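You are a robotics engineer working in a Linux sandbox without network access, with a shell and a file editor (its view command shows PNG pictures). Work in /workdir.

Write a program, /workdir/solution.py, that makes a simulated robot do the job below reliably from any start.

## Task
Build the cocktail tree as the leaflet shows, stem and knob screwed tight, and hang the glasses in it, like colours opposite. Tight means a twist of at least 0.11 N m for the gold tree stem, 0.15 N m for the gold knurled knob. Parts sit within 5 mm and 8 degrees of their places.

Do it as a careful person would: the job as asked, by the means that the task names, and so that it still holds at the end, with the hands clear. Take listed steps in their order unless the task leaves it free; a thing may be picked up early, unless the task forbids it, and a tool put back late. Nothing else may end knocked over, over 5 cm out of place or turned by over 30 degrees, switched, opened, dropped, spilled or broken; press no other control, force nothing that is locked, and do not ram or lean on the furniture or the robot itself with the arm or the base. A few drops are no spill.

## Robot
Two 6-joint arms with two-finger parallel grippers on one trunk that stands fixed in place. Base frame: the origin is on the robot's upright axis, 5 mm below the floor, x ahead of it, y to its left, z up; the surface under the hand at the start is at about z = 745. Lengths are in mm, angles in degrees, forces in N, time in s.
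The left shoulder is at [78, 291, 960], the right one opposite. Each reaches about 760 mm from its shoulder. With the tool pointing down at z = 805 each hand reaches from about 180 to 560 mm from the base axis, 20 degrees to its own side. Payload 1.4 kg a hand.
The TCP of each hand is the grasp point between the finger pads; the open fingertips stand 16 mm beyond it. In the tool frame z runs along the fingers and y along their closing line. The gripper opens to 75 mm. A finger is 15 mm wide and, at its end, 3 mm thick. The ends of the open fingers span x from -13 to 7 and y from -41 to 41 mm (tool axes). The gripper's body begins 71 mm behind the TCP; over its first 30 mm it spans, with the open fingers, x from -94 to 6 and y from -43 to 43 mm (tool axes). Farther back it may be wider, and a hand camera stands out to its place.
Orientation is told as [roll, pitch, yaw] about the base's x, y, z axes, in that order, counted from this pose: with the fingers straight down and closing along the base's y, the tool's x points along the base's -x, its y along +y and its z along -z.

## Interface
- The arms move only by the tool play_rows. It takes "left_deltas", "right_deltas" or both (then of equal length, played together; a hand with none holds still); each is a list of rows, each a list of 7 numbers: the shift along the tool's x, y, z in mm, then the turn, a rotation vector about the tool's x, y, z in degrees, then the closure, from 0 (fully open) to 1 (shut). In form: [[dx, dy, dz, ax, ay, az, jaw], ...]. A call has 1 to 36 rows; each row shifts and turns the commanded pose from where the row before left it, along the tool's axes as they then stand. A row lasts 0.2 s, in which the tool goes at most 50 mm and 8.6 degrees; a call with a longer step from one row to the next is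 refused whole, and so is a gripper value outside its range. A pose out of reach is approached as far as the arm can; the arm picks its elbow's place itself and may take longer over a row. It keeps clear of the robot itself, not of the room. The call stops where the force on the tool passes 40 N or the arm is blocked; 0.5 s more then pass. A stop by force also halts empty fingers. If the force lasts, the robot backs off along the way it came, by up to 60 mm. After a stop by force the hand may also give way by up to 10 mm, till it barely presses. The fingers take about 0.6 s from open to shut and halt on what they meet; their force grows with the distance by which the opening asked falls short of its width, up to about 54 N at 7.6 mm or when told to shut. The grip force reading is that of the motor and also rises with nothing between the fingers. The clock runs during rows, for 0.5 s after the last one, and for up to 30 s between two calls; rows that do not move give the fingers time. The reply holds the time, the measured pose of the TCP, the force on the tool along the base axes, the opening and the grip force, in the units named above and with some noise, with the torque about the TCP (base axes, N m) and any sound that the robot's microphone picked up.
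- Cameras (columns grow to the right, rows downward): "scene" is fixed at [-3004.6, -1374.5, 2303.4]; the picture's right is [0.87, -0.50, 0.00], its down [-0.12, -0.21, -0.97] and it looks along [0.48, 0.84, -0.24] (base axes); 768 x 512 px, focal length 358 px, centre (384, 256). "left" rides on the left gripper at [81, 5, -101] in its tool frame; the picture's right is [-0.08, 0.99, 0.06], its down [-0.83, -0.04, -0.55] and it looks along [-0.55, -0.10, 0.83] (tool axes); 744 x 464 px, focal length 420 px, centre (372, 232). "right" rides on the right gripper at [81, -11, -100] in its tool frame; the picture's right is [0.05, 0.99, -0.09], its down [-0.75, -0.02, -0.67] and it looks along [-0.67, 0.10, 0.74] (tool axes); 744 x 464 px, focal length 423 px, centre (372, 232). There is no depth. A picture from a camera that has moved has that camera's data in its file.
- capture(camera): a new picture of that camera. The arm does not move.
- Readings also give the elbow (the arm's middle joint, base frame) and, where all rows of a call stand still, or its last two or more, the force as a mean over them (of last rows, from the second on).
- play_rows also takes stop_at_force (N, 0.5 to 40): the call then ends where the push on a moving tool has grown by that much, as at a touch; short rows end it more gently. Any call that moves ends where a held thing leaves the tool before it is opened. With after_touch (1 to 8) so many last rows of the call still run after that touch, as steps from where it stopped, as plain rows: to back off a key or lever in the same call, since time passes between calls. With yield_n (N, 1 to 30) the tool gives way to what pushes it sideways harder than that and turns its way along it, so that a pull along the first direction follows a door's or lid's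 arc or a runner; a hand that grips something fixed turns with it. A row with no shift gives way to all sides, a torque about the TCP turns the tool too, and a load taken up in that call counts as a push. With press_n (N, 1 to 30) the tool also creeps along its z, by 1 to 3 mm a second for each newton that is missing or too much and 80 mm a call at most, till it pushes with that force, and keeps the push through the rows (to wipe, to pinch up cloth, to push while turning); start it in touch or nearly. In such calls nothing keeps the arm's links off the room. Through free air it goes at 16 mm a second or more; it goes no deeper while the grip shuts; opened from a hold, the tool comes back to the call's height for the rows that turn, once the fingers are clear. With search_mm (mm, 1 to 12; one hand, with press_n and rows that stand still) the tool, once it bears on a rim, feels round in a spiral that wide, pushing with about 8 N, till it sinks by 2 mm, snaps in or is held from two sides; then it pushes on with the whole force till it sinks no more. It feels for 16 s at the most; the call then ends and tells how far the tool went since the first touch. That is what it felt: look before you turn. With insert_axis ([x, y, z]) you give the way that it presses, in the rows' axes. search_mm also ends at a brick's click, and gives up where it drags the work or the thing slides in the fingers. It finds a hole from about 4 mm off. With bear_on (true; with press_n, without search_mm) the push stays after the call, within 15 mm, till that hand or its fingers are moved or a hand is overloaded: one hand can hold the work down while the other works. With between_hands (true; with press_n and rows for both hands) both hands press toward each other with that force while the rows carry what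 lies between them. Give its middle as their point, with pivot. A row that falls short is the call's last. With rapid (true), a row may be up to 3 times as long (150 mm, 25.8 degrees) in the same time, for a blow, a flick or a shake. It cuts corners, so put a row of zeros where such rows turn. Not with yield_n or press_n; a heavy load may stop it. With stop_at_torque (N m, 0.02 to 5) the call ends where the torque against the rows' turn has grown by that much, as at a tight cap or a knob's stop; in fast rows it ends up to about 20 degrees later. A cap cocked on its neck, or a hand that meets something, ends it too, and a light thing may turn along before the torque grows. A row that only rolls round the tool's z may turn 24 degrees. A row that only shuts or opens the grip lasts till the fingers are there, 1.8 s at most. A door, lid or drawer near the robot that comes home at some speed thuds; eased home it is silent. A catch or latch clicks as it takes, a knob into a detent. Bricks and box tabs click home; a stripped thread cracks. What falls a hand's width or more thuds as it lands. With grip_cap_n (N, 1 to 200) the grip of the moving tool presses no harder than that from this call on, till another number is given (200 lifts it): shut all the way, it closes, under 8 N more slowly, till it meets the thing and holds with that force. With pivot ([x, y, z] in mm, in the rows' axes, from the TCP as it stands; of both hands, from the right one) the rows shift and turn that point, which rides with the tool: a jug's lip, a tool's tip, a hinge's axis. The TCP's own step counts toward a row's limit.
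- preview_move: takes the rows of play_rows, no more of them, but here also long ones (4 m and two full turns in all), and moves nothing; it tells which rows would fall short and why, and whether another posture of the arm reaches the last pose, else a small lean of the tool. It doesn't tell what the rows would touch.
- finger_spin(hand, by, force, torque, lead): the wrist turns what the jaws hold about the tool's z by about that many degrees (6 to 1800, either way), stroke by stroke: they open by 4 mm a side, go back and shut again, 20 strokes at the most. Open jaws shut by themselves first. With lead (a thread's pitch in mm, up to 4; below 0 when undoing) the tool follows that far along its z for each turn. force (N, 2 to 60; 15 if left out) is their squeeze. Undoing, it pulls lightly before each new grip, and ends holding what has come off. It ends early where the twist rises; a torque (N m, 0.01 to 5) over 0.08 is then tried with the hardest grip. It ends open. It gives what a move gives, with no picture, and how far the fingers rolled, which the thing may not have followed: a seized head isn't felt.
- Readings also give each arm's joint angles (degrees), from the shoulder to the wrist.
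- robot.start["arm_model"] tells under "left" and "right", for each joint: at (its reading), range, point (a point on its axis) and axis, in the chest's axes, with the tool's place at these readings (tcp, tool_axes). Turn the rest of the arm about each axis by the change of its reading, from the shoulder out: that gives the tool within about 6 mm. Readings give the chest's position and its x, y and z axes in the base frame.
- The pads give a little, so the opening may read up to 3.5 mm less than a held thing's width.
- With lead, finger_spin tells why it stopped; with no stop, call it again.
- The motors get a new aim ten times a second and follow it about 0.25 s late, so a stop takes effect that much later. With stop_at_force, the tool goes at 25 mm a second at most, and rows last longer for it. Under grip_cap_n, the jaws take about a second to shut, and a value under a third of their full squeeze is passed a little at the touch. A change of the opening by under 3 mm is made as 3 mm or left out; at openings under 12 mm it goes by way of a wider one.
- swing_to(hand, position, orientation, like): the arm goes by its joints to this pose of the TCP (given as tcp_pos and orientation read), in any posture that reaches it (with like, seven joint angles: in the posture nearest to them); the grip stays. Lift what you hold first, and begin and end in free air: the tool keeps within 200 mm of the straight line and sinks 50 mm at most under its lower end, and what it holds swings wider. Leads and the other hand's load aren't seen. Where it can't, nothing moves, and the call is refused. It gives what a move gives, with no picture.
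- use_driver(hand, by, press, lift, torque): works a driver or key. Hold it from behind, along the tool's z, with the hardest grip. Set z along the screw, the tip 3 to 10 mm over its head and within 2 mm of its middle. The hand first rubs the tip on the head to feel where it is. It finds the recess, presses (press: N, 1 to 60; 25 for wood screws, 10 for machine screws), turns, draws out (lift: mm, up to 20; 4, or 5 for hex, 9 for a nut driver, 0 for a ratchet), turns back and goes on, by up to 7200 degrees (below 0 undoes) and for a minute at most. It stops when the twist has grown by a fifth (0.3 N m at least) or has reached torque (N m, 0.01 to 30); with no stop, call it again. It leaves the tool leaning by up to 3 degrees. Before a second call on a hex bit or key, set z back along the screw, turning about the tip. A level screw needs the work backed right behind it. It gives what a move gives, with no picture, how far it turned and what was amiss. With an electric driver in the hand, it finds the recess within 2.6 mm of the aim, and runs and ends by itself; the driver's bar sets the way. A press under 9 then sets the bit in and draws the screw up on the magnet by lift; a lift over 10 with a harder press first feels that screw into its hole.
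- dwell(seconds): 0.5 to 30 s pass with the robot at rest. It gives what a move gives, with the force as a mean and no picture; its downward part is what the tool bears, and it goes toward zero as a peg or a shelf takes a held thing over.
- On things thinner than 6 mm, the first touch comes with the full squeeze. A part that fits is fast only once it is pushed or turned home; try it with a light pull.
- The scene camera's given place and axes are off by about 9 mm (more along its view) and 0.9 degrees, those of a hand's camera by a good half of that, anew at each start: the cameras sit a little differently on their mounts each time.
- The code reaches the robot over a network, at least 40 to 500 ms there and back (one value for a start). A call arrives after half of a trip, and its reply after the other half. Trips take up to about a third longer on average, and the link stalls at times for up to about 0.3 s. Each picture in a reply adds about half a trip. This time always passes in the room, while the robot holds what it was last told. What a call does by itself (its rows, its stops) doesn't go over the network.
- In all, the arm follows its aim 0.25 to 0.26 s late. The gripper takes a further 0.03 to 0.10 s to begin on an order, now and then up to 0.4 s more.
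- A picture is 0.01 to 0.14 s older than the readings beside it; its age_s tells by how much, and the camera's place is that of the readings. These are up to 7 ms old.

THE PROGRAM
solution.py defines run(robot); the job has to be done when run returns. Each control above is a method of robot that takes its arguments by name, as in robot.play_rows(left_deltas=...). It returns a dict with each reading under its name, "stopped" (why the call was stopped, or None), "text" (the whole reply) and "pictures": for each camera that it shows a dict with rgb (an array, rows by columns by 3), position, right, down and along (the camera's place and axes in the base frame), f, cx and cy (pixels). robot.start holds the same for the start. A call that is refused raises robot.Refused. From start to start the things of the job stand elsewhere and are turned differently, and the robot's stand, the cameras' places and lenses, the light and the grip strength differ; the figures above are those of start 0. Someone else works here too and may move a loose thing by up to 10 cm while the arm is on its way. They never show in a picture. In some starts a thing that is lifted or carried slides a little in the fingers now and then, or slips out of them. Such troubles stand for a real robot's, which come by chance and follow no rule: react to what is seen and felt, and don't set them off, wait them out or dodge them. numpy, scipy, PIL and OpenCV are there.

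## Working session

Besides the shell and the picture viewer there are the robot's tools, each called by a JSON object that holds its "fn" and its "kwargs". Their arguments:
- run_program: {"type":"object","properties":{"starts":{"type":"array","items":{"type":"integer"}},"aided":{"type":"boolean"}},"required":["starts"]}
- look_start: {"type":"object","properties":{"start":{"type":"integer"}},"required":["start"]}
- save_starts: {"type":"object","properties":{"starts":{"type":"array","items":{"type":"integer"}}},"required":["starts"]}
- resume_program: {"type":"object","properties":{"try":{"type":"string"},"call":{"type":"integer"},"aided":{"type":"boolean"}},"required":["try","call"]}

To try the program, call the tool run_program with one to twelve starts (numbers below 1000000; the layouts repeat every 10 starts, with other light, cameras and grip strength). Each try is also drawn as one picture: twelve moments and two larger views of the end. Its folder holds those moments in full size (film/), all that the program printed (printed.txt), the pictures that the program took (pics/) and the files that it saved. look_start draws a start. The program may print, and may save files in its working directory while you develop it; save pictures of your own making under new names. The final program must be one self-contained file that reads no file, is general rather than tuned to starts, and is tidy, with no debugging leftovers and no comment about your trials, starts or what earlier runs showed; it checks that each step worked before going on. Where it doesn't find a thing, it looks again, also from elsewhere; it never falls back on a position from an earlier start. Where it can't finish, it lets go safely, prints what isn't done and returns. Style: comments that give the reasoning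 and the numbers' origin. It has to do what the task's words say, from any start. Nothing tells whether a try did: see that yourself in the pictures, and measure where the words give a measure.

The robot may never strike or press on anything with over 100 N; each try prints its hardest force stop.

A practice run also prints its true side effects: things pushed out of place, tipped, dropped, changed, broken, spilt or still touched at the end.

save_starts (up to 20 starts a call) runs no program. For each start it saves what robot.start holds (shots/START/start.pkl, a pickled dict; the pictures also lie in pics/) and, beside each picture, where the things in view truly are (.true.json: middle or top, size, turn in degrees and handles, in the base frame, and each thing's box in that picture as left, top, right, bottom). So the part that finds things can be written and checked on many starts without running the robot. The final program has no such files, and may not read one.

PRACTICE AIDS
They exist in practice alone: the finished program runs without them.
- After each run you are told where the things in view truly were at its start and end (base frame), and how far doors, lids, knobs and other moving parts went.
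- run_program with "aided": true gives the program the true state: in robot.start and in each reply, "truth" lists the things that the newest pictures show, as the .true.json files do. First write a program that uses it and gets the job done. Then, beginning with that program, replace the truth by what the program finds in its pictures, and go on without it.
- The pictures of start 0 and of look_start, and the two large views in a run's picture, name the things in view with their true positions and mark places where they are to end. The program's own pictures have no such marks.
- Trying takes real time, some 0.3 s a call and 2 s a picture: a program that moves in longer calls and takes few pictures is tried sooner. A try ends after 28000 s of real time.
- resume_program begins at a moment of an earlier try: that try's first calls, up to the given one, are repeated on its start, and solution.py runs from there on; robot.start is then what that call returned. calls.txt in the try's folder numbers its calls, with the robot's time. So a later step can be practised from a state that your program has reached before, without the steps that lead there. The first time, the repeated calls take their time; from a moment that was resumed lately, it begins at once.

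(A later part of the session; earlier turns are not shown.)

```bash
cd /workdir; cat src/g_motion.py
```

```text
# ======================================================================================================
# Moving without touching anything
# ======================================================================================================

TRAVEL_MARGIN = 18.0  # the soft joints cut corners and trail by about a centimetre
LEVER = np.array([7, 7, 6, 4, 3, 1.5])  # about the mm that the hand moves for a degree of each joint


class Trouble(Exception):
    """A step did not go as planned. The caller looks again and plans anew."""


class NoWay(Trouble):
    def __init__(self, thing):
        super().__init__(f"there is no way to handle the {thing.kind.name}")
        self.thing = thing


@functools.lru_cache(maxsize=64)
def hand_spheres(opening):
    """Rows of (x, y, z, radius) in the tool frame that cover the fingers, the gripper's body and the camera."""
    zs, backs, thicks = np.array(FINGER[::-1]).T
    rows = []
    for z in (15, 10, 5, -1, -8, -16, -24, -32, -40, -48):
        back, thick = np.interp(z, zs, backs), np.interp(z, zs, thicks)
        for t in np.linspace(0, 1, 2 + int((FINGER_FRONT - back) / 11)):
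            r = (thick + t * (min(thick, 3) - thick)) / 2
            x = FINGER_FRONT - r + t * (back - FINGER_FRONT + 2 * r)
            rows += [(x, side * (opening / 2 + r), z, r + 0.04 * (15 - z)) for side in (-1, 1)]
    half = max(43.0, opening / 2 + 20)
    rows += [(*p, 8) for p in box(np.linspace(-94, 2, 6), np.linspace(5 - half, half - 5, 5), [-62])]
    rows += [(*p, 26) for p in box((-76, -12), (-20, 20), [-92])]
    rows += [(-44, 0, -130, 38), (30, 0, -118, 14), (60, 0, -118, 14), (90, -8, -110, 20), (90, 8, -110, 20)]
    return np.array(rows)


def carried(stack, points):
    """The points as each pose of a stack places them."""
    return points @ stack[:, :3, :3].transpose(0, 2, 1) + stack[:, None, :3, 3]


def link_spheres(posture):
    """Centres and radii of spheres that cover the forearm and the wrist."""
    centres = [posture.elbow + t * (posture.wrist - posture.elbow) for t in (0, 0.25, 0.5, 0.75, 1)]
    centres += [posture.knuckle, posture.knuckle - 65 * posture.under]
    return np.stack(centres, axis=1), np.array([55, 50, 45, 45, 45, 40, 40.0])


def reach_cost(joints):
    """0 well inside the joints' ranges, rising toward their ends and a straight elbow; inf beyond them."""
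    low = JOINT_LOW + [0, 0, FOREARM_BEND + 6, 0, 0, 0]
    margin = np.nan_to_num(np.minimum(joints - low, JOINT_HIGH - joints), nan=-1.0)
    return np.where(margin.min(-1) < 2, np.inf, (np.clip(1 - margin / [15, 15, 35, 10, 25, 20], 0, 1) ** 2).sum(-1))


class Obstacles:
    """What one arm has to keep clear of, as things stand now."""

    def __init__(self, world, arm, leave_out=(), other_arm=True, slack=0.0):
        self.arm, self.height, self.fence, self.unlucky = arm, world.height - slack, world.fence, world.unlucky
        self.bodies = [(t.kind.shape, t.T, -slack) for t in world.things if t not in leave_out and t is not arm.held]
        self.bodies += [(PLATE, pose(p=-Z * lower), 18) for lower in (0, 70)]  # a hand under it would be trapped
        if other_arm:
            self.bodies += [(*body, 30) for a in world.arms if a is not arm for body in a.bodies()]

    def gaps(self, centres, radii):
        """For each row of sphere centres, the gap (up to 30) to each obstacle."""
        radii = np.broadcast_to(radii, centres.shape[:2])
        gaps = np.full((len(centres), len(self.bodies) + 2), 30.0)
        gaps[:, -1] = (centres[..., 2] - self.height - radii).min(1)
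        if len(self.fence):  # the leaflet leans back from somewhere behind the parts
            beyond = (centres[..., :2] @ self.fence[:, :2].T + self.fence[:, 2]).max(-1)
            gaps[:, -2] = ((centres[..., 2] - self.height) / 2 - beyond - radii).min(1)
        low, high = centres.min((0, 1)), centres.max((0, 1))
        for k, (shape, T, pad) in enumerate(self.bodies):
            middle, bound = apply(T, shape.middle), shape.radius + pad + 30
            if norm(middle - np.clip(middle, low, high)) < bound + 50:
                near = ((centres - middle) ** 2).sum(-1) < (bound + radii) ** 2
                if near.any():
                    gap = np.full(near.shape, 30.0)
                    gap[near] = shape.distance(apply(inv(T), centres[near])) - radii[near] - pad
                    gaps[:, k] = gap.min(1)
        return np.minimum(gaps, 30)

    def of_spheres(self, centres, radii):
        return self.gaps(centres, radii).min(1)

    def stigma(self, tools):
        """A cost for tool poses near those that have failed before, so that something else is tried."""
        return sum(4 * (norm((tools - tool)[:, :3] * [60, 60, 60, 1], axis=(1, 2)) < 30) for tool in self.unlucky)

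    def of_hand(self, tools, spheres):
        return self.of_spheres(carried(tools, spheres[:, :3]), spheres[:, 3])

    def of_links(self, posture):
        return self.of_spheres(*link_spheres(posture))

    def of_postures(self, joints, opening=None):
        return self.posture_gaps(joints, opening).min(1)

    def posture_gaps(self, joints, opening=None):
        """For each set of joint readings, the gap of the whole arm and its load to each obstacle."""
        arm = self.arm
        posture = Posture(arm, joints + arm.joint_errors(joints))
        spheres = hand_spheres(round(max(arm.opening, 75 * (1 - arm.jaw)) if opening is None else opening))
        if arm.held:
            skin = apply(arm.held.local, arm.held.kind.skin)
            spheres = np.vstack([spheres, np.c_[skin, np.full(len(skin), 2.0)]])
        centres = carried(arm.base_error() @ posture.tool, spheres[:, :3])
        own_base = norm(centres[:, ::-6, :2] - arm.base[:2], axis=-1).min(1) - 100
        return np.c_[np.minimum(self.gaps(centres, spheres[:, 3]), self.gaps(*link_spheres(posture))), own_base]

    def route(self, start, goal):
        """Via points in joint space from start to goal: the shortest free path through a small road map."""
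        raised = [q + [0, -min(lift, q[1] + 55), bend, 0, 0, 0] for q in (start, goal)
                  for lift, bend in ((8, 0), (18, 0), (30, 10), (45, 15), (15, 15), (35, 35))]
        drawn = np.random.default_rng(0).uniform([-40, -45, 50, 20, 60, -40], [40, 25, 120, 85, 120, 40], (40, 6))
        drawn[:, [0, 5]] += np.linspace(start, goal, 40)[:, [0, 5]]
        nodes = np.vstack([start, goal, raised, drawn])
        shifts = np.vstack([unit(box((-1, 0, 1), (-1, 0, 1), (0.1, 1.3))) * far for far in (35, 100)])
        ends = Posture(self.arm, nodes[:2]).tool
        escapes = [*(poses(np.eye(3), shifts)[:, None] @ ends), *(backed_off(ends, far) for far in (25, 50, 90))]
        escapes = self.arm.joints(np.vstack(escapes))
        more = np.vstack([nodes, escapes[np.isfinite(reach_cost(escapes))]])
        for road_map, share in ((nodes, 1), (more, 1), (more, 0.5), (more, 0.2)):
            vias = self.shortest(road_map, share)
            if vias is not None:
                return vias
        raise Trouble(f"the {self.arm.name} arm finds no free way")

    def shortest(self, nodes, share):
        """The shortest path from the first node to the second; a link is checked only when it is about to be used.
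        Toward what is close at either end, only a share of the usual margin is kept."""
        gaps = self.posture_gaps(nodes)
        margin = TRAVEL_MARGIN * np.where(gaps[:2].min(0) < TRAVEL_MARGIN, share, (1 + share) / 2)
        keep = np.isfinite(reach_cost(nodes)) & (gaps > margin).all(1) | (np.arange(len(nodes)) < 2)
        nodes, gaps = nodes[keep], gaps[keep]
        length = norm((nodes[:, None] - nodes) * LEVER, axis=-1)
        cost, free = length + 40, set()
        while True:
            total, before = dijkstra(cost, indices=1, return_predecessors=True)
            if np.isinf(total[0]):
                return None
            path = [0]
            while path[-1] != 1:
                path.append(before[path[-1]])
            for i, j in zip(path, path[1:]):
                if (i, j) not in free:
                    t = np.linspace(0, 1, 3 + int(length[i, j] / 18))[:, None]
                    # An end may lie close to something; the way then has to draw away from that thing.
                    gain = margin / 150 * length[i, j]
                    needed = np.minimum(np.minimum(gaps[i] + gain * t, gaps[j] + gain * (1 - t)) - 2, margin)
                    if (self.posture_gaps(nodes[i] + t * (nodes[j] - nodes[i])) < needed).any():
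                        cost[i, j] = cost[j, i] = np.inf
                        break
                    free.add((i, j))
            else:
                return nodes[path]


def paced(tools, speed):
    """Picks rows from a fine sequence of tool poses: `speed` mm and 8 degrees a row at most, eased at both ends."""
    shift = norm(np.diff(tools[:, :3, 3], axis=0), axis=1)
    turn = norm(np.diff(tools[:, :3, :3], axis=0), axis=(1, 2)) / 2 ** 0.5 / DEG
    progress = np.r_[0, np.cumsum(np.maximum(shift / speed, turn / 7.6))]
    steps = np.r_[0.5, np.ones(max(0, int(np.ceil(progress[-1] - 1.3)))), 0.55, 0.25]
    marks = np.cumsum(steps) * progress[-1] / steps.sum()
    return [*tools[np.searchsorted(progress, marks[:-1])], tools[-1]]


class Rig:
    """The robot's controls, in terms of true poses."""

    def __init__(self, robot):
        self.robot = robot
        self.arms = [Arm(name, robot.start) for name in ("left", "right")]
        self.world = World(self.arms)
        for arm in self.arms:
            self.world.see(arm, robot.start["pictures"][arm.name])

    def other(self, arm):
        return self.arms[arm is self.arms[0]]

    def call(self, control, **arguments):
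        try:
            reply = getattr(self.robot, control)(**arguments)
        except self.robot.Refused as refusal:
            raise Trouble(f"{control} was refused: {refusal}") from None
        for arm in self.arms:
            arm.note(reply)
        return reply

    def look(self, arm):
        return self.world.see(arm, self.robot.capture(camera=arm.name)["pictures"][arm.name])

    def play(self, arm, aims, **options):
        """Sends the commanded pose through the aims, one a row. Returns the last reply."""
        for first in range(0, len(aims), 36):
            chunk = aims[first:first + 36]
            steps = [inv(a) @ b for a, b in zip([arm.aim, *chunk], chunk)]
            rows = [[*map(float, step[:3, 3]), *map(float, rotvec(step)), float(arm.jaw)] for step in steps]
            reply = self.call("play_rows", **{arm.name + "_deltas": rows}, **options)
            # A stop makes the reading the commanded pose. After a row that fell short it is only a guess at it.
            short = f"{arm.name} hand out of reach" in reply["text"]
            arm.aim = arm.read if reply["stopped"] or short else chunk[-1]
            arm.adrift = (arm.adrift or short) and not reply["stopped"]
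            if reply["stopped"] or short:
                break
        return reply

    def freely(self, arm, aims):
        stopped = self.play(arm, aims)["stopped"]
        if stopped:
            raise Trouble(f"the {arm.name} arm was stopped on its way: {stopped}")

    def travel(self, arm, joints):
        """Goes to the joint readings through free air."""
        for _ in range(3):
            vias = Obstacles(self.world, arm).route(arm.joints(arm.read), joints)
            vias[0] = np.nan_to_num(arm.joints(arm.aim) - vias[0]) + vias[0]
            fine = [np.linspace(a, b, 2 + int(norm((b - a) * LEVER) * 2)) for a, b in zip(vias, vias[1:])]
            self.freely(arm, [aim for leg in fine for aim in paced(Posture(arm, leg).tool, 32 if arm.held else 45)])
            if not arm.adrift:
                break
            self.anchor(arm)

    def anchor(self, arm):
        """Over many rows the commanded pose drifts from their sum. A swing to the present pose makes it known again."""
        turn = Rotation.from_matrix(arm.read[:3, :3] @ DOWN).as_euler("xyz", degrees=True)
        arm.aim, arm.adrift = arm.read, False
        self.call("swing_to", hand=arm.name, position=arm.read[:3, 3].tolist(), orientation=turn.tolist(),
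                  like=np.insert(arm.joints(arm.read), 2, 0).tolist())

    def line(self, arm, T, speed):
        """Rows that take the tool straight to the true pose T, allowing for its present lag behind the aim."""
        joints = arm.joints_for(T)
        if np.isnan(joints).any():
            raise Trouble(f"a pose is out of the {arm.name} arm's reach")
        step = step_between(arm.read, Posture(arm, joints).tool)
        count = int(max(norm(step[:3]) / speed, norm(step[3:]) / 6)) + 1
        return [nudged(arm.aim, step * (k + 1) / count) for k in range(count)]

    def move(self, arm, T, speed=15, within=np.inf):
        """Goes straight to T, and repeats what is left of the way until friction leaves less than `within`."""
        for _ in range(4):
            self.freely(arm, self.line(arm, T, speed))
            if norm(step_between(arm.T, T) * [1, 1, 1, 0.7, 0.7, 0.7]) < within:
                break

    def relax(self, arm):
        """Takes the aim back to where the tool is, so that the hand does not spring away when it lets go."""
        step = step_between(arm.aim, arm.read)
        count = int(max(norm(step[:3]) / 12, norm(step[3:]) / 4)) + 1
        self.freely(arm, [nudged(arm.aim, step * (k + 1) / count) for k in range(count)])

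    def open(self, arm, opening):
        arm.jaw = 1 - min(opening, 75) / 75
        return self.play(arm, [arm.aim])

    def shut(self, arm, force):
        arm.jaw = 1.0
        return self.play(arm, [arm.aim] * 2, grip_cap_n=force)
```

```bash
cd /workdir; cat src/f_world.py | head -330
```

```text
# ======================================================================================================
# The world: one Kalman filter over both arms' errors, the cameras' mounts and the things' poses
# ======================================================================================================

PLATE = Shape().add_piece(box((-80, 152), (-440, 440), (800, 885)), BLACK)  # carries the arms; from pictures
GOLD_GROUND = Shape().add_turned([(radius + 2, z) for radius, z in BOSS], GOLD)  # no gold edge shows against it
MAP_X, MAP_Y = np.arange(0, 1200, 10), np.arange(-1200, 1200, 10)


def about_pads(local, shift, turn):
    """Covariance of a held thing's pose from how far it may slide and swivel at the pads, in the tool's axes."""
    lever = step_map(np.eye(3), local[:3, 3] - 5 * Z)
    return lever @ spread(shift, turn) @ lever.T


class Thing:
    """Something with an estimated pose `local` in its parent: the table, a hand or another thing."""

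    def __init__(self, kind, parent, local):
        self.kind, self.parent, self.local = kind, parent, local
        self.seen_from, self.tried_from, self.seen_in, self.misses, self.fit = [], [], -1, 0, None
        self.seated = False

    @property
    def T(self):
        return self.local if self.parent is None else self.parent.T @ self.local

    @property
    def middle(self):
        return apply(self.T, self.kind.shape.middle)

    @property
    def confirmed(self):
        """Seen at one place from two sides, which a figure on the leaflet would not be."""
        return len(self.seen_from) > 1 and norm(np.ptp(self.seen_from, axis=0)) > 60

    def locate(self, size):
        above, J = (np.eye(4), np.zeros((6, size))) if self.parent is None else self.parent.locate(size)
        T = above @ self.local
        J = step_map(np.eye(3), T[:3, 3] - above[:3, 3]) @ J
        own = step_map(above)
        if self.kind and self.kind.shape.is_round:
            own[3:] -= np.outer(T[:3, 2], T[:3, 2] @ own[3:])
        J[:, self.slots] += own
        return T, J

    def correct(self, step):
        if self.kind and self.kind.shape.is_round:  # nothing can be known of a turn about its own axis
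            step = step - np.r_[0, 0, 0, self.local[:3, 2] * (self.local[:3, 2] @ step[3:])]
        self.local = nudged(self.local, step)


class World:
    def __init__(self, arms):
        self.arms, self.nodes, self.things, self.P, self.pictures = arms, [], [], np.zeros((0, 0)), 0
        self.table = self.enter(Thing(None, None, pose(p=(0, 0, 742))), spread((0, 0, 10), 0))
        for arm in arms:
            self.enter(arm, np.diag(np.r_[ERROR_SPREAD, [0.5] * 3, [0.15] * 3] ** 2))
            arm.camera = self.enter(Thing(None, arm, arm.told_mount), spread(5, 0.35))
        self.white, self.not_white = np.zeros((2, len(MAP_X), len(MAP_Y)))
        self.fence = np.zeros((0, 3))  # lines on the table beyond which the arms keep high
        self.reserved = []  # (centre, radius) of places on the table where nothing is to be left
        self.unlucky = []  # tool poses at which something went wrong

    # ---- the filter

    def enter(self, node, covariance):
        node.slots = len(self.P) + np.arange(len(covariance))
        self.P = np.pad(self.P, (0, len(covariance)))
        self.nodes.append(node)
        self.loosen(node, covariance)
        return node

    def loosen(self, node, covariance):
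        self.P[np.ix_(node.slots, node.slots)] += covariance

    def attach(self, thing, parent, local, covariance):
        """Gives a thing a new parent and pose, and forgets what was known of the old one."""
        thing.parent, thing.local, thing.misses = parent, local, 0
        self.P[thing.slots], self.P[:, thing.slots] = 0, 0
        self.loosen(thing, covariance)

    def shove(self, thing, by, doubt):
        thing.local = shifted(thing.local, by)
        self.loosen(thing, spread((doubt, doubt, 0), 0))

    def forget(self, thing):
        self.P = np.delete(np.delete(self.P, thing.slots, 0), thing.slots, 1)
        self.things.remove(thing)
        self.nodes.remove(thing)
        for node in self.nodes:
            node.slots = node.slots - 6 * (node.slots > thing.slots[0])

    def update(self, H, miss, noise, gate=np.inf):
        """Kalman update for `miss + H @ step = 0`. A miss counts less as it nears the gate, and beyond it not at all."""
        S = H @ self.P @ H.T + noise
        surprise = miss @ np.linalg.solve(S, miss) / gate
        if surprise > 1:
            return False
        S = S + noise * max(0, 3 * surprise - 1)
        gain = np.linalg.solve(S, H @ self.P).T
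        self.P -= gain @ S @ gain.T
        self.P = (self.P + self.P.T) / 2
        for node in self.nodes:
            node.correct(-gain[node.slots] @ miss)
        return True

    def relative(self, viewer, node):
        """A node's pose in another's frame, and its derivative by the state."""
        (C, by_viewer), (T, J) = viewer.locate(len(self.P)), node.locate(len(self.P))
        return inv(C) @ T, step_map(C[:3, :3].T) @ (J - step_map(np.eye(3), T[:3, 3] - C[:3, 3]) @ by_viewer)

    def absorb(self, camera, node, shape, fit, gate=np.inf):
        M, J = self.relative(camera, node)
        step = step_between(fit.M, M)
        if shape.is_round:  # a turn about its own axis does not show
            step[3:] = rotvec(swing(fit.M[:3, 2], M[:3, 2]))
            J[3:] -= np.outer(M[:3, 2], M[:3, 2] @ J[3:])
        strength, axes = np.linalg.eigh(fit.information)
        root, axes = np.sqrt(strength[strength > 1e-4]), axes[:, strength > 1e-4].T
        A = axes * root[:, None]
        # Outlines are only so exact, least of all those of the refracting glasses and of the knob that mirrors the hub.
        vague = shape.colours[0] in (PINK, PURPLE) or shape is KNOB.shape and node.seated
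        inexact = (3.0 if vague else 1.0) ** 2 * spread(0.12, 0.2)
        inexact[:3, :3] += np.outer(M[:3, 3], M[:3, 3]) * inexact[0, 0] / 30 ** 2
        return self.update(A @ J, A @ step - axes @ fit.gradient / root, np.eye(len(A)) + A @ inexact @ A.T, gate)

    def settle(self, thing):
        """Tells the filter that a loose thing lies flat on the table, if it seems to."""
        for R, height in thing.kind.rests[:1 if thing.kind is BRANCH else None]:
            up = thing.local[:3, :3] @ R[2]
            if thing.kind.shape.is_round and abs(R[2, 2]) < 0.5:
                axis = thing.local[:3, 2]
                rows, miss = [np.r_[0, 0, 0, unit(np.cross(axis, Z))]], [(axis[2] - R[2, 2]) / DEG]
            else:
                rows, miss = [*np.eye(6)[3:5]], [*rotvec(swing(Z, up))[:2]]
            H = np.zeros((len(rows) + 1, len(self.P)))
            H[:, thing.slots] = [np.eye(6)[2], *rows]
            if self.update(H, np.r_[thing.local[2, 3] - height, miss], np.diag([0.3] + [0.2] * len(rows)) ** 2, 14):
                return True
        return False

    def pin(self, thing, position, play):
        """Tells the filter that a thing's seat holds it upright at that position, within some play (mm and degrees)."""
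        H = np.zeros((5, len(self.P)))
        H[:, thing.slots[:5]] = np.eye(5)
        miss = np.r_[thing.local[:3, 3] - position, rotvec(swing(Z, thing.local[:3, 2]))[:2]]
        self.update(H, miss, play ** 2 * np.eye(5))
        thing.seated = True

    # ---- what is known

    @property
    def height(self):
        return self.table.local[2, 3]

    def loose(self, *kinds):
        return [t for t in self.things if t.parent is self.table and t.confirmed and (not kinds or t.kind in kinds)]

    def nearest_arm(self, point):
        return min(self.arms, key=lambda arm: norm(point - arm.base))

    def remoteness(self, thing):
        return norm(thing.middle - self.nearest_arm(thing.middle).base)

    def lacking(self):
        """The kinds of which not every piece is accounted for."""
        sure = [t.kind for t in self.things if t.confirmed and (t.parent is not self.table or not t.misses)]
        return [kind for kind in KINDS if sure.count(kind) < kind.count]

    def table_margin(self, points, wary=True):
        """How far inside the white table top the points lie. A white patch beside the table may stretch its hull
        out over the floor, so a wary answer leaves out all dark cells that are joined to the outside."""
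        top = cv2.morphologyEx((self.white > self.not_white).astype(np.uint8), cv2.MORPH_OPEN, np.ones((3, 3)))
        count, labels, stats, _ = cv2.connectedComponentsWithStats(top)
        if count < 2:
            return np.zeros(len(points))
        cells = cv2.findNonZero((labels == 1 + stats[1:, cv2.CC_STAT_AREA].argmax()).astype(np.uint8))
        top = cv2.fillConvexPoly(np.zeros_like(top), cv2.convexHull(cells), 1) > 0
        if wary:
            top = ndimage.binary_fill_holes(top & (self.white >= self.not_white))
        margin = 10 * (ndimage.distance_transform_edt(top) - ndimage.distance_transform_edt(~top)) - 5
        return ndimage.map_coordinates(margin, (points[:, :2] - [MAP_X[0], MAP_Y[0]]).T / 10, order=1, mode="nearest")

    # ---- taking in a picture

    def see(self, arm, data):
        self.pictures += 1
        arm.read = camera_pose(data) @ inv(arm.told_mount)  # the same reading, with more digits
        # What the error model leaves over (about 0.5 mm and 0.15 degrees) is remembered only for nearby postures.
        q = arm.joints(arm.read)
        memory, wobble = np.exp(-0.05 - norm(q - arm.pictured_at) / 50), arm.slots[-6:]
        arm.wobble, arm.pictured_at = arm.wobble * memory, q
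        self.P[wobble] *= memory
        self.P[:, wobble] *= memory
        self.P[np.ix_(wobble, wobble)] += (1 - memory ** 2) * spread(0.6, 0.15)
        view = View(self, arm, Picture(data, arm.whites))
        view.fit_fingers()
        order = sorted(self.things, key=lambda t: (t is not arm.held, not t.confirmed, KINDS.index(t.kind)))
        # A thing that does not fit at first gets a second chance once the others have pinned the camera down.
        for thing in [t for t in order if view.track(t, False) is False]:
            if view.track(thing, True) is False:
                thing.misses += 1
        view.map_table()
        for thing in order:
            if thing.kind is BRANCH and thing.parent is self.table and thing.seen_in == self.pictures:
                view.challenge(thing)
        view.discover()
        for thing in list(self.things):
            if thing.parent is self.table and thing.kind is not FOOT and self.is_phantom(thing):
                self.forget(thing)
        return view

    def is_phantom(self, thing):
        """Whether a thing has been missed too often, or would have to lie inside the foot or the rest."""
        points = apply(thing.T, thing.kind.skin)
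        return thing.misses > (2 if thing.confirmed else 0) or any(
            (other.kind.shape.distance(apply(inv(other.T), points)) < -1).mean() > 0.35
            for other in self.loose(FOOT, REST) if other is not thing and other.seen_in == self.pictures)


class View:
    """The work on one picture."""

    def __init__(self, world, arm, picture):
        self.world, self.arm, self.picture, self.camera = world, arm, picture, arm.camera
        self.hand = hand_shape(round(arm.opening, 1))
        self.robot = [(PLATE, np.eye(4))] + [b for a in world.arms if a is not arm for b in a.bodies()]

    def bodies(self, things):
        back = inv(self.camera.T)
        return [(self.hand, inv(self.camera.local))] + [(shape, back @ T) for shape, T in self.robot + [
            (t.kind.shape, t.T) for t in things]]

    def others(self, thing=None):
        return self.bodies([t for t in self.world.things if t is not thing and (t.misses == 0 or t.parent is not self.world.table)])

    def fit_fingers(self):
        """The fingers in the picture tell where the camera really sits on the hand."""
        if self.arm.held is None and len(self.camera.seen_from) < 8:
            M, J = self.world.relative(self.camera, self.arm)
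            reaches = (5, 3, 2) if self.camera.seen_from else (45, 25, 12, 6, 3, 2)
            fit = Fit(self.picture, self.hand, M, J @ self.world.P @ J.T + spread(0.5, 0.1), reaches=reaches)
            if fit.support > 0.6 and self.world.absorb(self.camera, self.arm, self.hand, fit, 40):
                self.camera.seen_from.append(self.camera.T[:3, 3])

    def convincing(self, kind, fit, least):
        """Whether enough of a fitted outline is there, and filled with the right material."""
        if fit.support < least or fit.count < 14:
            return False
        outline = fit.outline
        pixels = (outline.pixels - 2.5 * outline.normal)[outline.outer & (outline.colour == kind.colour)]
        return len(pixels) < 10 or all(sample(maps[kind.colour], pixels[None]).mean() > share
                                       for maps, share in ((self.picture.maps, 0.15), (self.picture.may_be, 0.33)))

    def track(self, thing, may_have_moved):
        """Looks for a known thing where it should be. True: found. False: missing. None: out of sight."""
        world, picture, kind = self.world, self.picture, thing.kind
        M, J = world.relative(self.camera, thing)
        middle, radius = apply(M, kind.shape.middle), kind.shape.radius
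        if middle[2] < 30 or norm(middle) > 900 or not picture.inside(picture.project(middle), -picture.f * radius / middle[2]):
            return None
        thing.tried_from.append(self.camera.T[:3, 3])
        others = self.others(thing)
        if thing.parent is not world.table and kind is STEM:
            others += [(GOLD_GROUND, inv(self.camera.T) @ foot.T) for foot in world.loose(FOOT)]
        outline = Outline(picture, kind.shape, M, others)
        showing = outline.outer.sum() / outline.whole
        if outline.outer.sum() < 20 or showing < 0.15:
            return None
        known = J @ world.P @ J.T
        at_middle = step_map(np.eye(3), middle - M[:3, 3])
        sideways = np.cross(unit(middle), np.eye(3)) @ at_middle[:3]
        blur = np.sqrt(np.trace(sideways @ known @ sideways.T)) * picture.f / middle[2]  # in pixels
        from_middle = np.linalg.inv(at_middle)
        slack = from_middle @ spread(1, 1.5) @ from_middle.T
        moves = self.moves(thing) if may_have_moved else []
        slack += sum(J[:, thing.slots] @ move @ J[:, thing.slots].T for move, _ in moves)
        begins = [M]
        if blur > 5 or may_have_moved:
            begins.append(self.slide(kind, M, others, 3 * blur + 25 * may_have_moved * picture.f / middle[2]))
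        reaches = (20, 12, 8, 5, 3, 2) if may_have_moved else (10, 6, 4, 3, 2)
        fit = max((Fit(picture, kind.shape, M, 4 * known + slack, others, reaches, b) for b in begins),
                  key=lambda f: f.count * f.support)
        found = self.convincing(kind, fit, 0.55 if may_have_moved or blur > 5 else 0.42)
        found &= fit.share > (0.25 if blur > 5 else 0.08)
        if found and not world.absorb(self.camera, thing, kind.shape, fit, 30):
            if not may_have_moved:
                return False
            found = thing.confirmed and any(fit.share > share and self.follow(thing, fit, move) for move, share in moves)
        if not found:
            return False if showing > 0.45 and norm(middle) < 650 or thing.parent is not world.table else None
        self.sighted(thing, fit)
        return True

    def moves(self, thing):
        """The ways in which a thing can have moved: (covariance, share of its outline that has to bear it out)."""
        if thing.parent in self.world.arms:  # the holder's camera is much the nearer witness
            trusted = thing.parent is self.arm or thing.seen_in < self.world.pictures - 1
            return [(about_pads(thing.local, (8, 0, 8), (0, 15, 0)), 0.2)] * trusted
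        if thing.parent is self.world.table:
            return [(spread((15, 15, 0), (0, 0, 15)), 0.25)] + [(spread(8, 10), 0.65)] * (thing.kind in PARTS)
        return [(spread(0, (0, 0, 15)) if thing.seated else spread(8, 10), 0.25)]

    def follow(self, thing, fit, move):
        """Takes in the fit if that move explains it."""
        world = self.world
        world.loosen(thing, move)
        if not world.absorb(self.camera, thing, thing.kind.shape, fit, 30):
            world.loosen(thing, -move)
            return False
        if thing.parent is world.table and move[2, 2]:
            world.settle(thing)
        return True

    def sighted(self, thing, fit):
        thing.seen_from.append(self.camera.T[:3, 3])
        thing.seen_in, thing.misses, thing.fit = self.world.pictures, 0, fit

    def evidence(self, colour, hidden):
        """+1 where the material shows, -1 where it does not, 0 where nothing can be said."""
        evidence = 2 * self.picture.maps[colour] - 1
        if colour == GOLD:  # gold can glare white
            evidence[(self.picture.bright > 250) & (evidence < -0.4)] = -0.4
        return evidence * (1 - hidden)

    def match(self, kind, stack, evidence, around, reach):
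        """Slides the silhouette of each pose in a stack over the evidence; returns the scores and shifted poses."""
        picture = self.picture
        middles = stack[:, :3, :3] @ kind.shape.middle + stack[:, :3, 3]
```

```bash
cd /workdir; sed -n 331,500p src/f_world.py; sed -n 268,280p src/j_build.py
```

```text
        cell = max(1.0, kind.cell * picture.f / middles[0, 2])
        points = kind.bulk @ stack[:, :3, :3].transpose(0, 2, 1) + stack[:, None, :3, 3]
        cells = np.rint((picture.project(points) - picture.project(middles)[:, None]) / cell).astype(int)
        half, steps = min(int(abs(cells).max()), 90), int(reach / cell) + 1
        corner = around - cell * (half + steps)
        patch = cv2.warpAffine(evidence, np.c_[np.eye(2) * cell, corner], (2 * (half + steps) + 1,) * 2,
                               flags=cv2.INTER_LINEAR | cv2.WARP_INVERSE_MAP)
        up = self.camera.T[2, :3]
        scores, moved = [], []
        for M, middle, at in zip(stack, middles, np.clip(cells, -half, half) + half):
            template = np.zeros((2 * half + 1,) * 2, np.float32)
            template[at[:, 1], at[:, 0]] = 1
            _, score, _, where = cv2.minMaxLoc(cv2.matchTemplate(patch, template, cv2.TM_CCORR))
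            ray = picture.rays(around + (np.array(where) - steps) * cell)
            steep = max(unit(ray) @ up, unit(middle) @ up) < -0.3  # then keep the height, else the distance
            scores.append(score * cell ** 2)
            moved.append(shifted(M, ray * ((middle @ up) / (ray @ up) if steep else middle[2]) - middle))
        return np.array(scores), moved

    def slide(self, kind, M, others, reach):
        near = norm(apply(M, kind.shape.middle)) + 10
        hidden = self.picture.paint([(shape, N) for shape, N in others if shape.colours[0] in (BLACK, kind.colour)
                                     or shape.radius < 80 and norm(apply(N, shape.middle)) < near])
        around = self.picture.project(apply(M, kind.shape.middle))
        return self.match(kind, M[None], self.evidence(kind.colour, hidden), around, min(reach, 120))[1][0]

    def map_table(self):
        """Counts for each cell of the table's plane how often it looked white and how often not."""
        picture, world = self.picture, self.world
        grid = np.stack([*np.meshgrid(MAP_X, MAP_Y, indexing="ij"), np.full(world.white.shape, world.height)], -1)
        points = apply(inv(self.camera.T), grid)
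        pixels = picture.project(points)
        shows = picture.inside(pixels, 2) & (points[..., 2] > 50) & (norm(points, axis=-1) < 2.5 * (
            self.camera.T[2, 3] - world.height)) & (sample(picture.paint(self.others(), 6), pixels) == 0)
        white = (sample(picture.chroma, pixels) < 0.09) & (sample(picture.bright, pixels) > 0.45 * np.percentile(
            picture.bright[::8, ::8], 90))
        world.white += shows & white
        world.not_white += shows & ~white

    def on_plane(self, pixel, height):
        C = self.camera.T
        ray = C[:3, :3] @ self.picture.rays(pixel)
        return C[:3, 3] + ray * (self.world.height + height - C[2, 3]) / min(ray[2], -1e-3)

    def discover(self):
        """Tries to explain each patch of a part's material that no known thing accounts for."""
        picture = self.picture
        for colour in (MARBLE, BEECH, PINK, PURPLE, WALNUT, GOLD):
            kinds, tried = [k for k in KINDS if k.colour == colour], np.zeros(picture.bright.shape, np.uint8)
            if not set(kinds) & set(self.world.lacking()):
                continue
            least = {MARBLE: 5000, BEECH: 4000, GOLD: 300}.get(colour, 1100)  # mm2: about a third of a silhouette
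            hidden = None
            for _ in range(10):
                if hidden is None:
                    others = self.others()
                    hidden = self.explained(colour, others)
                free = (picture.maps[colour] > 0.5).astype(np.uint8) & ~hidden & ~tried
                free = cv2.morphologyEx(cv2.medianBlur(free, 3), cv2.MORPH_CLOSE, np.ones((5, 5), np.uint8))
                _, labels, stats, centres = cv2.connectedComponentsWithStats(free)
                patches = []
                for label in np.flatnonzero(stats[1:, cv2.CC_STAT_AREA] > 80) + 1:
                    at = self.on_plane(centres[label], 15)
                    depth = apply(inv(self.camera.T), at)[2]
                    area = stats[label, cv2.CC_STAT_AREA] * (depth / picture.f) ** 2
                    boss = any(t.kind is FOOT and norm((t.T[:3, 3] - self.on_plane(centres[label], BOSS_TOP))[:2]) < 15
                               for t in self.world.things) and colour == GOLD
                    if least < area < 35 * least and depth < 850 and not boss and self.surrounded(labels == label) \
                            and self.world.table_margin(at[None], wary=False)[0] > 0:
                        patches.append((area, label))
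                if not patches:
                    break
                label = max(patches)[1]
                corner, size = stats[label, :2], stats[label, 2:4]
                kind, fit = self.identify(kinds, corner + size / 2, size.max() / 2, stats[label, cv2.CC_STAT_AREA],
                                          self.evidence(colour, hidden), others)
                if fit and self.add(kind, fit):
                    hidden = None
                else:
                    tried |= labels == label

    def surrounded(self, patch):
        """Whether a patch has table top beside it, unlike the floor or the things on other furniture."""
        picture = self.picture
        patch = patch[::2, ::2].astype(np.uint8)
        around = cv2.dilate(patch, np.ones((15, 15), np.uint8)) > patch
        table = (picture.chroma < 0.1) & (picture.bright > 85) | (picture.maps[MARBLE] > 0.5)
        return table[::2, ::2][around].mean() > 0.15

    def explained(self, colour, bodies):
        """The pixels in which no further thing of that material could show."""
        picture = self.picture
        taken = picture.paint([b for b in bodies if b[0].colours[0] in (BLACK, colour) or b[0].radius < 85], 3)
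        if colour == WALNUT:  # beech has the same hue but is brighter
            light = picture.bright > 0.72 * np.percentile(picture.bright[::8, ::8], 90)
            taken |= picture.paint([b for b in bodies if b[0] is REST.shape], 3) & light
        return taken

    def challenge(self, thing):
        """A branch's ring fits whichever way its bar points, so a poor fit has to stand against other poses."""
        old = thing.fit
        if old.support < 0.88 and old.share > 0.6 * old.support:
            others, around = self.others(thing), self.picture.project(apply(old.M, RING_MIDDLE))
            reach = 45 * self.picture.f / old.M[2, 3]
            _, fit = self.identify([BRANCH], around, reach, 300, self.evidence(GOLD, self.explained(GOLD, others)), others)
            if fit and fit.merit > 1.2 * old.merit and norm(step_between(old.M, fit.M)[3:]) > 12:
                if abs(apply(self.camera.T @ fit.M, BRANCH.skin)[:, 2].min() - self.world.height) < 12:
                    self.put(thing, fit)

    def identify(self, kinds, around, reach, area, evidence, others):
        """Tries every resting pose of the kinds on a patch; returns the kind and fit that explain it best."""
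        back = inv(self.camera.T)
        best = (0, None, None)
        for kind in kinds:
            stack = []
            for R, height in kind.rests:
                upright = R[2, 2] > 0.99
                period = 1 if upright and kind.shape.is_round else kind.period if upright else 360
                for yaw in range(0, period, 12 if kind.shape.radius > 50 else 18):
                    turned = rot(yaw * Z) @ R
                    middle = turned @ kind.shape.middle
                    stack.append(back @ pose(turned, self.on_plane(around, height + middle[2]) - middle))
            reach = max(reach, 0.6 * kind.shape.radius * self.picture.f / stack[0][2, 3])
            scores, moved = self.match(kind, np.array(stack), evidence, around, reach)
            for index in np.argsort(-scores)[:8 if kind is BRANCH else 3]:
                if scores[index] < 0.12 * min(area, 3000):
                    break
                M = moved[index]
                about = step_map(back, M[:3, 3] - apply(M, kind.shape.middle))
                tilt = 12 if kind is BRANCH else 4
                loose = about @ spread(12, (tilt, tilt, 15)) @ about.T
                fit = Fit(self.picture, kind.shape, M, loose, others, (14, 9, 6, 4, 3, 2))
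                if self.convincing(kind, fit, 0.55 if kind in GLASSES else 0.66) and fit.share > 0.38:
                    upside_down = (self.camera.T @ fit.M)[2, 2] < -0.5  # rare, and much alike from above
                    merit = fit.merit * kind.shape.spacing * (0.85 if upside_down else 1)
                    best = max(best, (merit, kind, fit), key=lambda entry: entry[0])
        return best[1:]

    def add(self, kind, fit):
        """Enters a newly found thing; it replaces one of its kind that has gone missing."""
        world = self.world
        local = inv(world.table.T) @ self.camera.T @ fit.M
        for other in world.things:
            alike = other.kind.colour == kind.colour or (other.kind, kind) == (REST, HUB)  # its end grain is dark
            if alike and other.seen_in == world.pictures and other.kind.shape.radius >= kind.shape.radius:
                if (other.kind.shape.distance(apply(inv(other.fit.M) @ fit.M, kind.bulk)) < 1).mean() > 0.3:
                    return False  # it is a piece of that other thing
        same = [t for t in world.things if t.kind is kind]
        gone = [t for t in same if t.seen_in < world.pictures and (kind is FOOT or t.misses and t in world.loose())]
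        thing = min(gone, key=lambda t: norm(t.local[:3, 3] - local[:3, 3]), default=None)
        if thing is None or thing.confirmed and norm(thing.local[:3, 3] - local[:3, 3]) > 160:
            if kind is FOOT and same:
                return False
            thing = world.enter(Thing(kind, world.table, local), np.zeros((6, 6)))
            world.things.append(thing)
        self.put(thing, fit)
        return True

    def put(self, thing, fit):
        world = self.world
        world.attach(thing, world.table, inv(world.table.T) @ self.camera.T @ fit.M, spread(40, 20))
        world.absorb(self.camera, thing, thing.kind.shape, fit)
        world.settle(thing)
        self.sighted(thing, fit)



    def insert(self, arm, slot, tool, entry, seated, within):
        """Lowers the load onto its seat. It meets its pin or hole `entry` above that, and can sink to `seated`."""
        thing, (parent, _) = arm.held, self.seat(slot)
        self.go(arm, self.hover(arm, tool, up=entry + 12))
        marks = apply(thing.T, thing.kind.skin[thing.kind.skin[:, 2] < 30])
        marks = np.vstack([marks, apply(self.place_of(slot), circle(len(marks)) * 20)])
        expected = self.place_of(slot)
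        watcher = self.inspect(marks, (200, 240, 290, 350, 430), (20, 27, 35, 45), [thing, parent])
        for attempt in range(8):
            # If the aim was true and it still does not go in, the pictures are a little off: try all round.
            aside = rot(137 * attempt * Z) @ X * 0.4 * attempt * (attempt > 1)
            for _ in range(3):
```

```bash
cd /workdir; cat src/d_vision.py src/c_parts.py
```

```text
# ======================================================================================================
# Pictures
# ======================================================================================================

# Each material's hue angle in the plane of (log R/G, log G/B) after white balance on the table: centre,
# half width, and the chroma from which it counts. Measured in hand-camera pictures under varied light.
HUES = {GOLD: (87, 25, 0.25), WALNUT: (31, 24, 0.10), MARBLE: (158, 42, 0.06), BEECH: (50, 13, 0.16),
        PINK: (-20, 23, 0.085), PURPLE: (-70, 26, 0.085)}


def ramp(value, middle, width):
    return np.clip((value - middle) / width + 0.5, 0, 1)


def sample(image, at):
    """Bilinear samples of an image at an array of pixel positions."""
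    at = at.astype(np.float32)
    return cv2.remap(image, at[..., 0], at[..., 1], cv2.INTER_LINEAR, borderMode=cv2.BORDER_REPLICATE)


class Picture:
    """A hand camera's picture, with a 0..1 map for each material. Poses here are in the camera's frame."""

    def __init__(self, data, whites):
        self.rgb, self.f = data["rgb"], data["f"]
        self.centre = np.array([data["cx"], data["cy"]]) - 0.5
        self.size = np.array(self.rgb.shape[1::-1])
        smooth = cv2.GaussianBlur(self.rgb.astype(np.float32), (0, 0), 0.9)
        red, green, blue = cv2.split(smooth)
        a, b = np.log((red + 6) / (green + 6)), np.log((green + 6) / (blue + 6))  # 6: tames the grain of dark pixels
        self.bright = cv2.max(red, cv2.max(green, blue))
        neutral = (self.bright < 246) & (green > 90) & (abs(a) < 0.22) & (abs(b) < 0.22)
        # The table is white, so most neutral pixels tell the camera's colour cast; `whites` keeps its history.
        if neutral.mean() > 0.25 or not whites:
            whites.append([np.median(c[neutral][::7]) if neutral.any() else 0.0 for c in (a, b)])
        white = np.median(whites, axis=0)
        self.chroma, hue = cv2.cartToPolar(a - float(white[0]), b - float(white[1]), angleInDegrees=True)
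        self.chroma -= float(norm(white)) * ramp(self.bright, 246, 8)  # clipped pixels have lost the cast
        self.maps = {}
        for colour, (middle, half, least) in HUES.items():
            off = abs(abs(hue - (middle + 180) % 360) - 180)
            self.maps[colour] = ramp(half - off, 0, 8) * ramp(self.chroma, least, least)
        # A flat gold face that mirrors a lamp is white, and whiter than the table.
        dimmest = cv2.min(red, cv2.min(green, blue))
        glare = ramp(dimmest, max(212.0, float(np.percentile(dimmest[::6, ::6], 92)) + 22), 10)
        self.maps[GOLD] = np.maximum(self.maps[GOLD], cv2.dilate(glare, np.ones((3, 3), np.uint8)))
        self.maps[BLACK] = ramp(-self.bright, -115, 130) * ramp(-self.chroma, -0.3, 0.2)
        # Glossy walnut and marble can look plain dark grey, and glare cannot be told from an overexposed table.
        plain = 1 - np.max([self.maps[colour] for colour in HUES if colour != BEECH], axis=0)
        dark = plain * ramp(-self.bright / float(np.percentile(self.bright[::6, ::6], 90)), -0.5, 0.2)
        self.may_be = dict(self.maps)
        for colour, alike in ((WALNUT, dark), (MARBLE, dark), (GOLD, ramp(dimmest, 244, 12))):
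            self.may_be[colour] = np.maximum(self.maps[colour], 0.7 * alike)
        # Shadows change brightness but not colour, so colour differences weigh more in locating an edge.
        self.tones = cv2.merge([(red + green + blue) / 3, 2 * (red - green), 2 * (green - blue)])

    def project(self, points):
        return points[..., :2] / np.maximum(points[..., 2:], 1.0) * self.f + self.centre

    def rays(self, pixels):
        xy = (np.asarray(pixels, float) - self.centre) / self.f
        return np.concatenate([xy, np.ones(xy.shape[:-1] + (1,))], axis=-1)

    def inside(self, pixels, margin=0):
        return ((pixels >= margin) & (pixels <= self.size - 1 - margin)).all(-1)

    def paint(self, bodies, grow=0):
        """Mask of the pixels that the (shape, pose) bodies cover."""
        mask = np.zeros(self.rgb.shape[:2], np.uint8)
        for shape, M in bodies:
            for corners in shape.corners:
                points = apply(M, corners)
                if points[:, 2].min() > 4:
                    hull = cv2.convexHull((self.project(points) * 8).astype(np.int32))
                    cv2.fillConvexPoly(mask, hull, 1, shift=3)
        return cv2.dilate(mask, np.ones((2 * grow + 1,) * 2, np.uint8)) if grow else mask


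class Outline:
    """The edges of a shape at pose M that a picture should show, given the other (shape, pose) bodies."""

    def __init__(self, picture, shape, M, others=()):
        back = inv(M)
        local, tangent, outward, colour, contour = shape.edges(back[:3, 3])
        points = apply(M, local)
        pixels = picture.project(points)
        across = np.cross(points, tangent @ M[:3, :3].T)  # normal of the plane through eye and edge
        length = norm(across, axis=1) / norm(points, axis=1)
        normal = unit(across[:, :2]) * np.sign((across * (outward @ M[:3, :3].T)).sum(1))[:, None]
        beside = picture.rays(pixels + 3 * normal) * points[:, 2:]
        keep = picture.inside(pixels, 4) & (points[:, 2] > 20) & (length > 0.25)
        outer = contour & np.isinf(shape.entry(back[:3, 3], apply(back, beside)))
        outer |= contour & (colour != shape.colours[0]) & (norm(local[:, :2], axis=1) > 10)  # gold boss on marble
        self.whole = max(1, (outer & (length > 0.25)).sum())
        for other, N in others:
            if keep.any() and overlap_in_view(shape, M, other, N):
                there, index = inv(N), np.flatnonzero(keep)
                share = other.entry(there[:3, 3], apply(there, np.vstack([points[index], beside[index]])))
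                share = share.reshape(2, -1)
                # An edge is lost behind another body, and also in front of one of the same material.
                keep[index] = (share.min(0) > 1) & ~(np.isfinite(share[1]) & (colour[index] == other.colours[0]))
        self.local, self.pixels, self.normal = local[keep], pixels[keep], normal[keep]
        self.colour, self.outer = colour[keep], outer[keep]

    def search(self, picture, reach):
        """Looks along each normal for the edge; returns its offset in pixels and a 0..1 strength."""
        offsets = np.arange(-reach - 4, reach + 5)
        lines = self.pixels[:, None] + offsets[:, None] * self.normal[:, None]
        side = self.normal[:, None, ::-1] * [1, -1]
        tones = (sample(picture.tones, lines + side) + sample(picture.tones, lines - side)) / 2
        slope = norm(tones[:, 2:] - tones[:, :-2], axis=2)[:, 2:-2]
        before, here, after = slope[:, :-2], slope[:, 1:-1], slope[:, 2:]
        material = np.zeros(lines.shape)
        for colour, (k, maps) in itertools.product(set(self.colour), enumerate((picture.maps, picture.may_be))):
            material[self.colour == colour, :, k] = sample(maps[colour], lines[self.colour == colour])
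        mean = (material[:, :-2] + material[:, 1:-1] + material[:, 2:]) / 3
        drop = np.clip(mean[:, :-6] - mean[:, 6:], 0, 1).max(2)  # the material inside, something else outside
        # Inner edges have no such test, so they count only once the fit is close.
        kind = np.where(self.outer[:, None], drop, 0.6 * (reach <= 3) * (here > 10))
        strength = kind * here / (here + 15) * ((here >= before) & (here > after))
        best = (strength * (1 - 0.4 * (offsets[4:-4] / reach) ** 2)).argmax(1)
        low, top, high, strength = (v[np.arange(len(best)), best] for v in (before, here, after, strength))
        return best - reach + np.clip(0.5 * (high - low) / (2 * top - low - high + 1e-6), -0.5, 0.5), strength


def overlap_in_view(a, A, b, B):
    p, q = apply(A, a.middle), apply(B, b.middle)
    cones = np.arcsin(min(1, a.radius / norm(p))) + np.arcsin(min(1, b.radius / norm(q)))
    return angle_between(p, q) * DEG < cones


class Fit:
    """A shape's pose fitted to the edges in a picture, from a guess M with covariance `loose`."""

    def __init__(self, picture, shape, M, loose, others=(), reaches=(12, 8, 5, 3, 2), begin=None):
        self.M, self.support, self.count, self.share, self.merit = M if begin is None else begin, 0.0, 0, 0.0, 0.0
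        stiff = np.zeros((7, 7))
        stiff[:6, :6] = np.linalg.inv(loose + 1e-6 * np.eye(6))
        stiff[6, 6] = 1 / 0.25 ** 2  # blur and sharpening move a whole outline in or out by about 0.25 px
        swell = 0.0
        for reach in reaches:
            outline = Outline(picture, shape, self.M, others)
            if outline.outer.sum() < 10:
                return
            offset, strength = outline.search(picture, reach)
            found = outline.pixels + offset[:, None] * outline.normal
            # Neighbouring samples share their errors, so at most one for each 6 px, and 60 in all, count fully.
            cells = len(np.unique((outline.pixels // 6) @ [1, 1000]))
            # Close by, the shapes' own errors of about 0.2 mm outweigh the 0.35 px by which edges scatter.
            worth = min(cells, 60) / len(offset) / (1 + (0.2 / 0.35 * picture.f / norm(self.M[:3, 3])) ** 2)
            for scale in (0.6 * reach, 0.3 * reach, 0.25 * reach):
                points = apply(self.M, outline.local)
                miss = ((picture.project(points) - found) * outline.normal).sum(1) + swell * outline.outer
                pull = np.c_[outline.normal, -(outline.normal * points[:, :2]).sum(1) / points[:, 2]]
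                pull *= picture.f / points[:, 2:]
                J = np.c_[pull, np.cross(points - self.M[:3, 3], pull) * DEG, outline.outer]
                weight = worth * ramp(strength, 0.25, 0.4) / (1 + (miss / scale) ** 2) ** 2 / (0.7 * scale) ** 2
                H, g = J.T @ (J * weight[:, None]), -J.T @ (miss * weight)
                step = np.linalg.solve(H + stiff, g - stiff @ np.r_[step_between(M, self.M), swell])
                self.M, swell = nudged(self.M, step), swell + step[6]
        # What the picture alone says about a step from self.M, with the swell eliminated.
        g = g - H @ step
        g[6] -= stiff[6, 6] * swell
        link = H[:6, 6] / (H[6, 6] + stiff[6, 6])
        self.information, self.gradient = H[:6, :6] - np.outer(link, H[6, :6]), g[:6] - link * g[6]
        self.outline, self.found = outline, found
        self.agrees = (abs(miss) < 1.3) & (strength > 0.12)
        self.count = int(self.agrees[outline.outer].sum())
        self.support = self.count / outline.outer.sum()  # of the outline that should show
        self.share = self.count / outline.whole  # of the whole outline
        self.merit = self.count * self.support ** 2


# ======================================================================================================
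# The parts. Their measures come from outlines fitted to close pictures taken from several sides.
# Each part's origin is the middle of the face that it sits on in the finished tree, with z up.
# ======================================================================================================

BOSS_TOP, FOOT_STUD_TOP = 28.0, 41.0
COLLAR_TOP, STEM_LENGTH = 121.0, 156.0
HUB_HEIGHT, SOCKET_RADIUS = 26.0, 17.5
PEG_LENGTH, RING_MIDDLE = 20.0, np.array([82.5, 0.0, 14.0])
BOSS = [(21.8, 24), (21.8, BOSS_TOP)]  # (radius, z) of the gold disc on the foot
GLASS_SINKS = 27.0  # the glass's shoulder meets the ring this far above its base


class Kind:
    """A sort of thing: its shape, how many there are, and the (rotation, height) in which it rests on a plane."""

    def __init__(self, name, shape, count, rests, period=360):
        self.name, self.shape, self.count, self.rests, self.period = name, shape, count, rests, period
        self.colour = shape.colours[0]
        self.cell = 2.0 if shape.radius < 35 else 2.5 if shape.radius < 85 else 6.0
        low, high = shape.points.min(0), shape.points.max(0)
        grid = box(*[np.arange(a + self.cell / 2, b, self.cell) for a, b in zip(low, high)])
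        depth = -shape.distance(grid)
        self.bulk = grid[(depth > 0) & (depth < 1.6 * self.cell)]  # enough points to draw its silhouette
        both = np.vstack([shape.points, self.bulk[:0 if self.cell > 3 else None]])
        self.skin = both[np.unique(both // 11, axis=0, return_index=True)[1]]  # and to keep it clear of others


def make_kinds():
    upright, lying = (np.eye(3), 0.0), rot(90 * Y)
    foot = Shape(2.5, True).add_turned([(90, 0), (90, 22.5), (88.6, 24)], MARBLE)
    foot.add_turned(BOSS, GOLD)
    foot.add_piece(np.vstack([circle(8) * 4 + Z * z for z in (BOSS_TOP, FOOT_STUD_TOP)]), GOLD)
    stem = Shape(2.0, True).add_turned([(20, 0), (20, 3.6), (11.1, 15.8), (11.1, 109), (18, 117), (18, COLLAR_TOP),
                                        (5, COLLAR_TOP), (5, 144.2), (2.8, 144.2), (2.8, STEM_LENGTH)], GOLD)
    knob = Shape(1.2, True).add_turned([(10.7, 0), (10.7, 3.7), (7.8, 8.1), (7.8, 14), (11.1, 18.1), (11.1, 36.1),
                                        (6.5, 43), (1.7, 45)], GOLD)
    hub = Shape(2.0).add_solid(box((-28, 28), (-28, 28), (0, HUB_HEIGHT)), WALNUT)
    for z, up in ((HUB_HEIGHT, 1), (0, -1)):
        hub.add_hole(circle(16)[::up] * 5.7 + Z * z, Z * up, WALNUT)
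        for out in circle(4):
            hub.add_hole(circle(4, 0.5)[::up] * 5.4 * 2 ** 0.5 + out * SOCKET_RADIUS + Z * z, Z * up, WALNUT)
    branch = Shape(2.0).add_turned([(26.6, 6), (26.6, 14)], GOLD, bore=21.4, at=RING_MIDDLE * X)
    branch.add_solid(box((-5, 58), (-5.5, 5.5), (0, 14)), GOLD)
    branch.add_solid(box((-5, 5), (-4.7, 4.7), (0.5 - PEG_LENGTH, 1)), GOLD)
    rest = Shape(5.0).add_solid(box((-125, 125), (-37, 37), (0, 24)), BEECH)
    # A branch rests on peg and ring (tilted by 14), level in the rest, on either side, on its back, or leaning.
    branch_rests = [(rot(14 * Y), 20.6), (np.eye(3), 23.0), (rot(180 * X), 14.0)]
    for side in (-1, 1):
        branch_rests += [(rot(-14.5 * Y) @ rot(90 * side * X), 6.6), (rot(-10 * Y) @ rot(40 * side * X), 17.0)]
    kinds = [Kind("foot", foot, 1, [upright]), Kind("branch rest", rest, 1, [upright], 180),
             Kind("hub", hub, 1, [upright, (lying, 28.0)], 90),
             Kind("stem", stem, 1, [upright, (rot(91 * Y), 20.0)]), Kind("branch", branch, 4, branch_rests),
             Kind("knob", knob, 1, [upright, (lying, 11.1)])]
    for name, colour in (("pink glass", PINK), ("purple glass", PURPLE)):
        glass = Shape(2.5, True).add_turned([(16.3, 0), (20.3, 25.5), (28, 30), (28, 74)], colour)
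        glass.add_hole(circle(48) * 25.8 + Z * 74, Z, colour)
        kinds.append(Kind(name, glass, 2, [upright, (lying, 28.0)]))
    return kinds


KINDS = FOOT, REST, HUB, STEM, BRANCH, KNOB, PINK_GLASS, PURPLE_GLASS = make_kinds()
PARTS, GLASSES = KINDS[2:], KINDS[-2:]

# A finger is a blade: (z, x of its back edge, thickness of its front edge) in the tool frame, from pictures.
FINGER = [(16, -6, 2.2), (0, -19.9, 5.1), (-12.3, -28.5, 7.2), (-28, -43, 13.7), (-40, -61, 18.7), (-56, -100, 24)]
FINGER_FRONT = 6.2


@functools.lru_cache(maxsize=64)
def hand_shape(opening):
    hand = Shape(1.5)
    for side in (-1, 1):
        cuts = [np.array([[FINGER_FRONT, 0, z], [FINGER_FRONT, thick, z], [back, min(thick, 3), z], [back, 0, z]])
                for z, back, thick in FINGER]
        cuts = [(cut + Y * (opening / 2 + 0.4)) * [1, side, 1] for cut in cuts]
        for a, b in zip(cuts, cuts[1:]):
            hand.add_piece(np.vstack([a, b]), BLACK)
            if b[0, 2] >= -40:
                hand.add_line(a[1], b[1], X, side * unit(np.cross(b[1] - a[1], a[2] - a[1])), BLACK)
            if b[0, 2] >= -28:
                hand.add_line(a[3], b[3], -side * Y, unit(np.cross(Y, b[3] - a[3])), BLACK)
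        hand.add_line(cuts[0][0], cuts[0][3], -side * Y, Z, BLACK)
    half = max(43.0, opening / 2 + 24)
    return hand.add_piece(box((-100, 7), (-half, half), (-88, -55)), BLACK)
```

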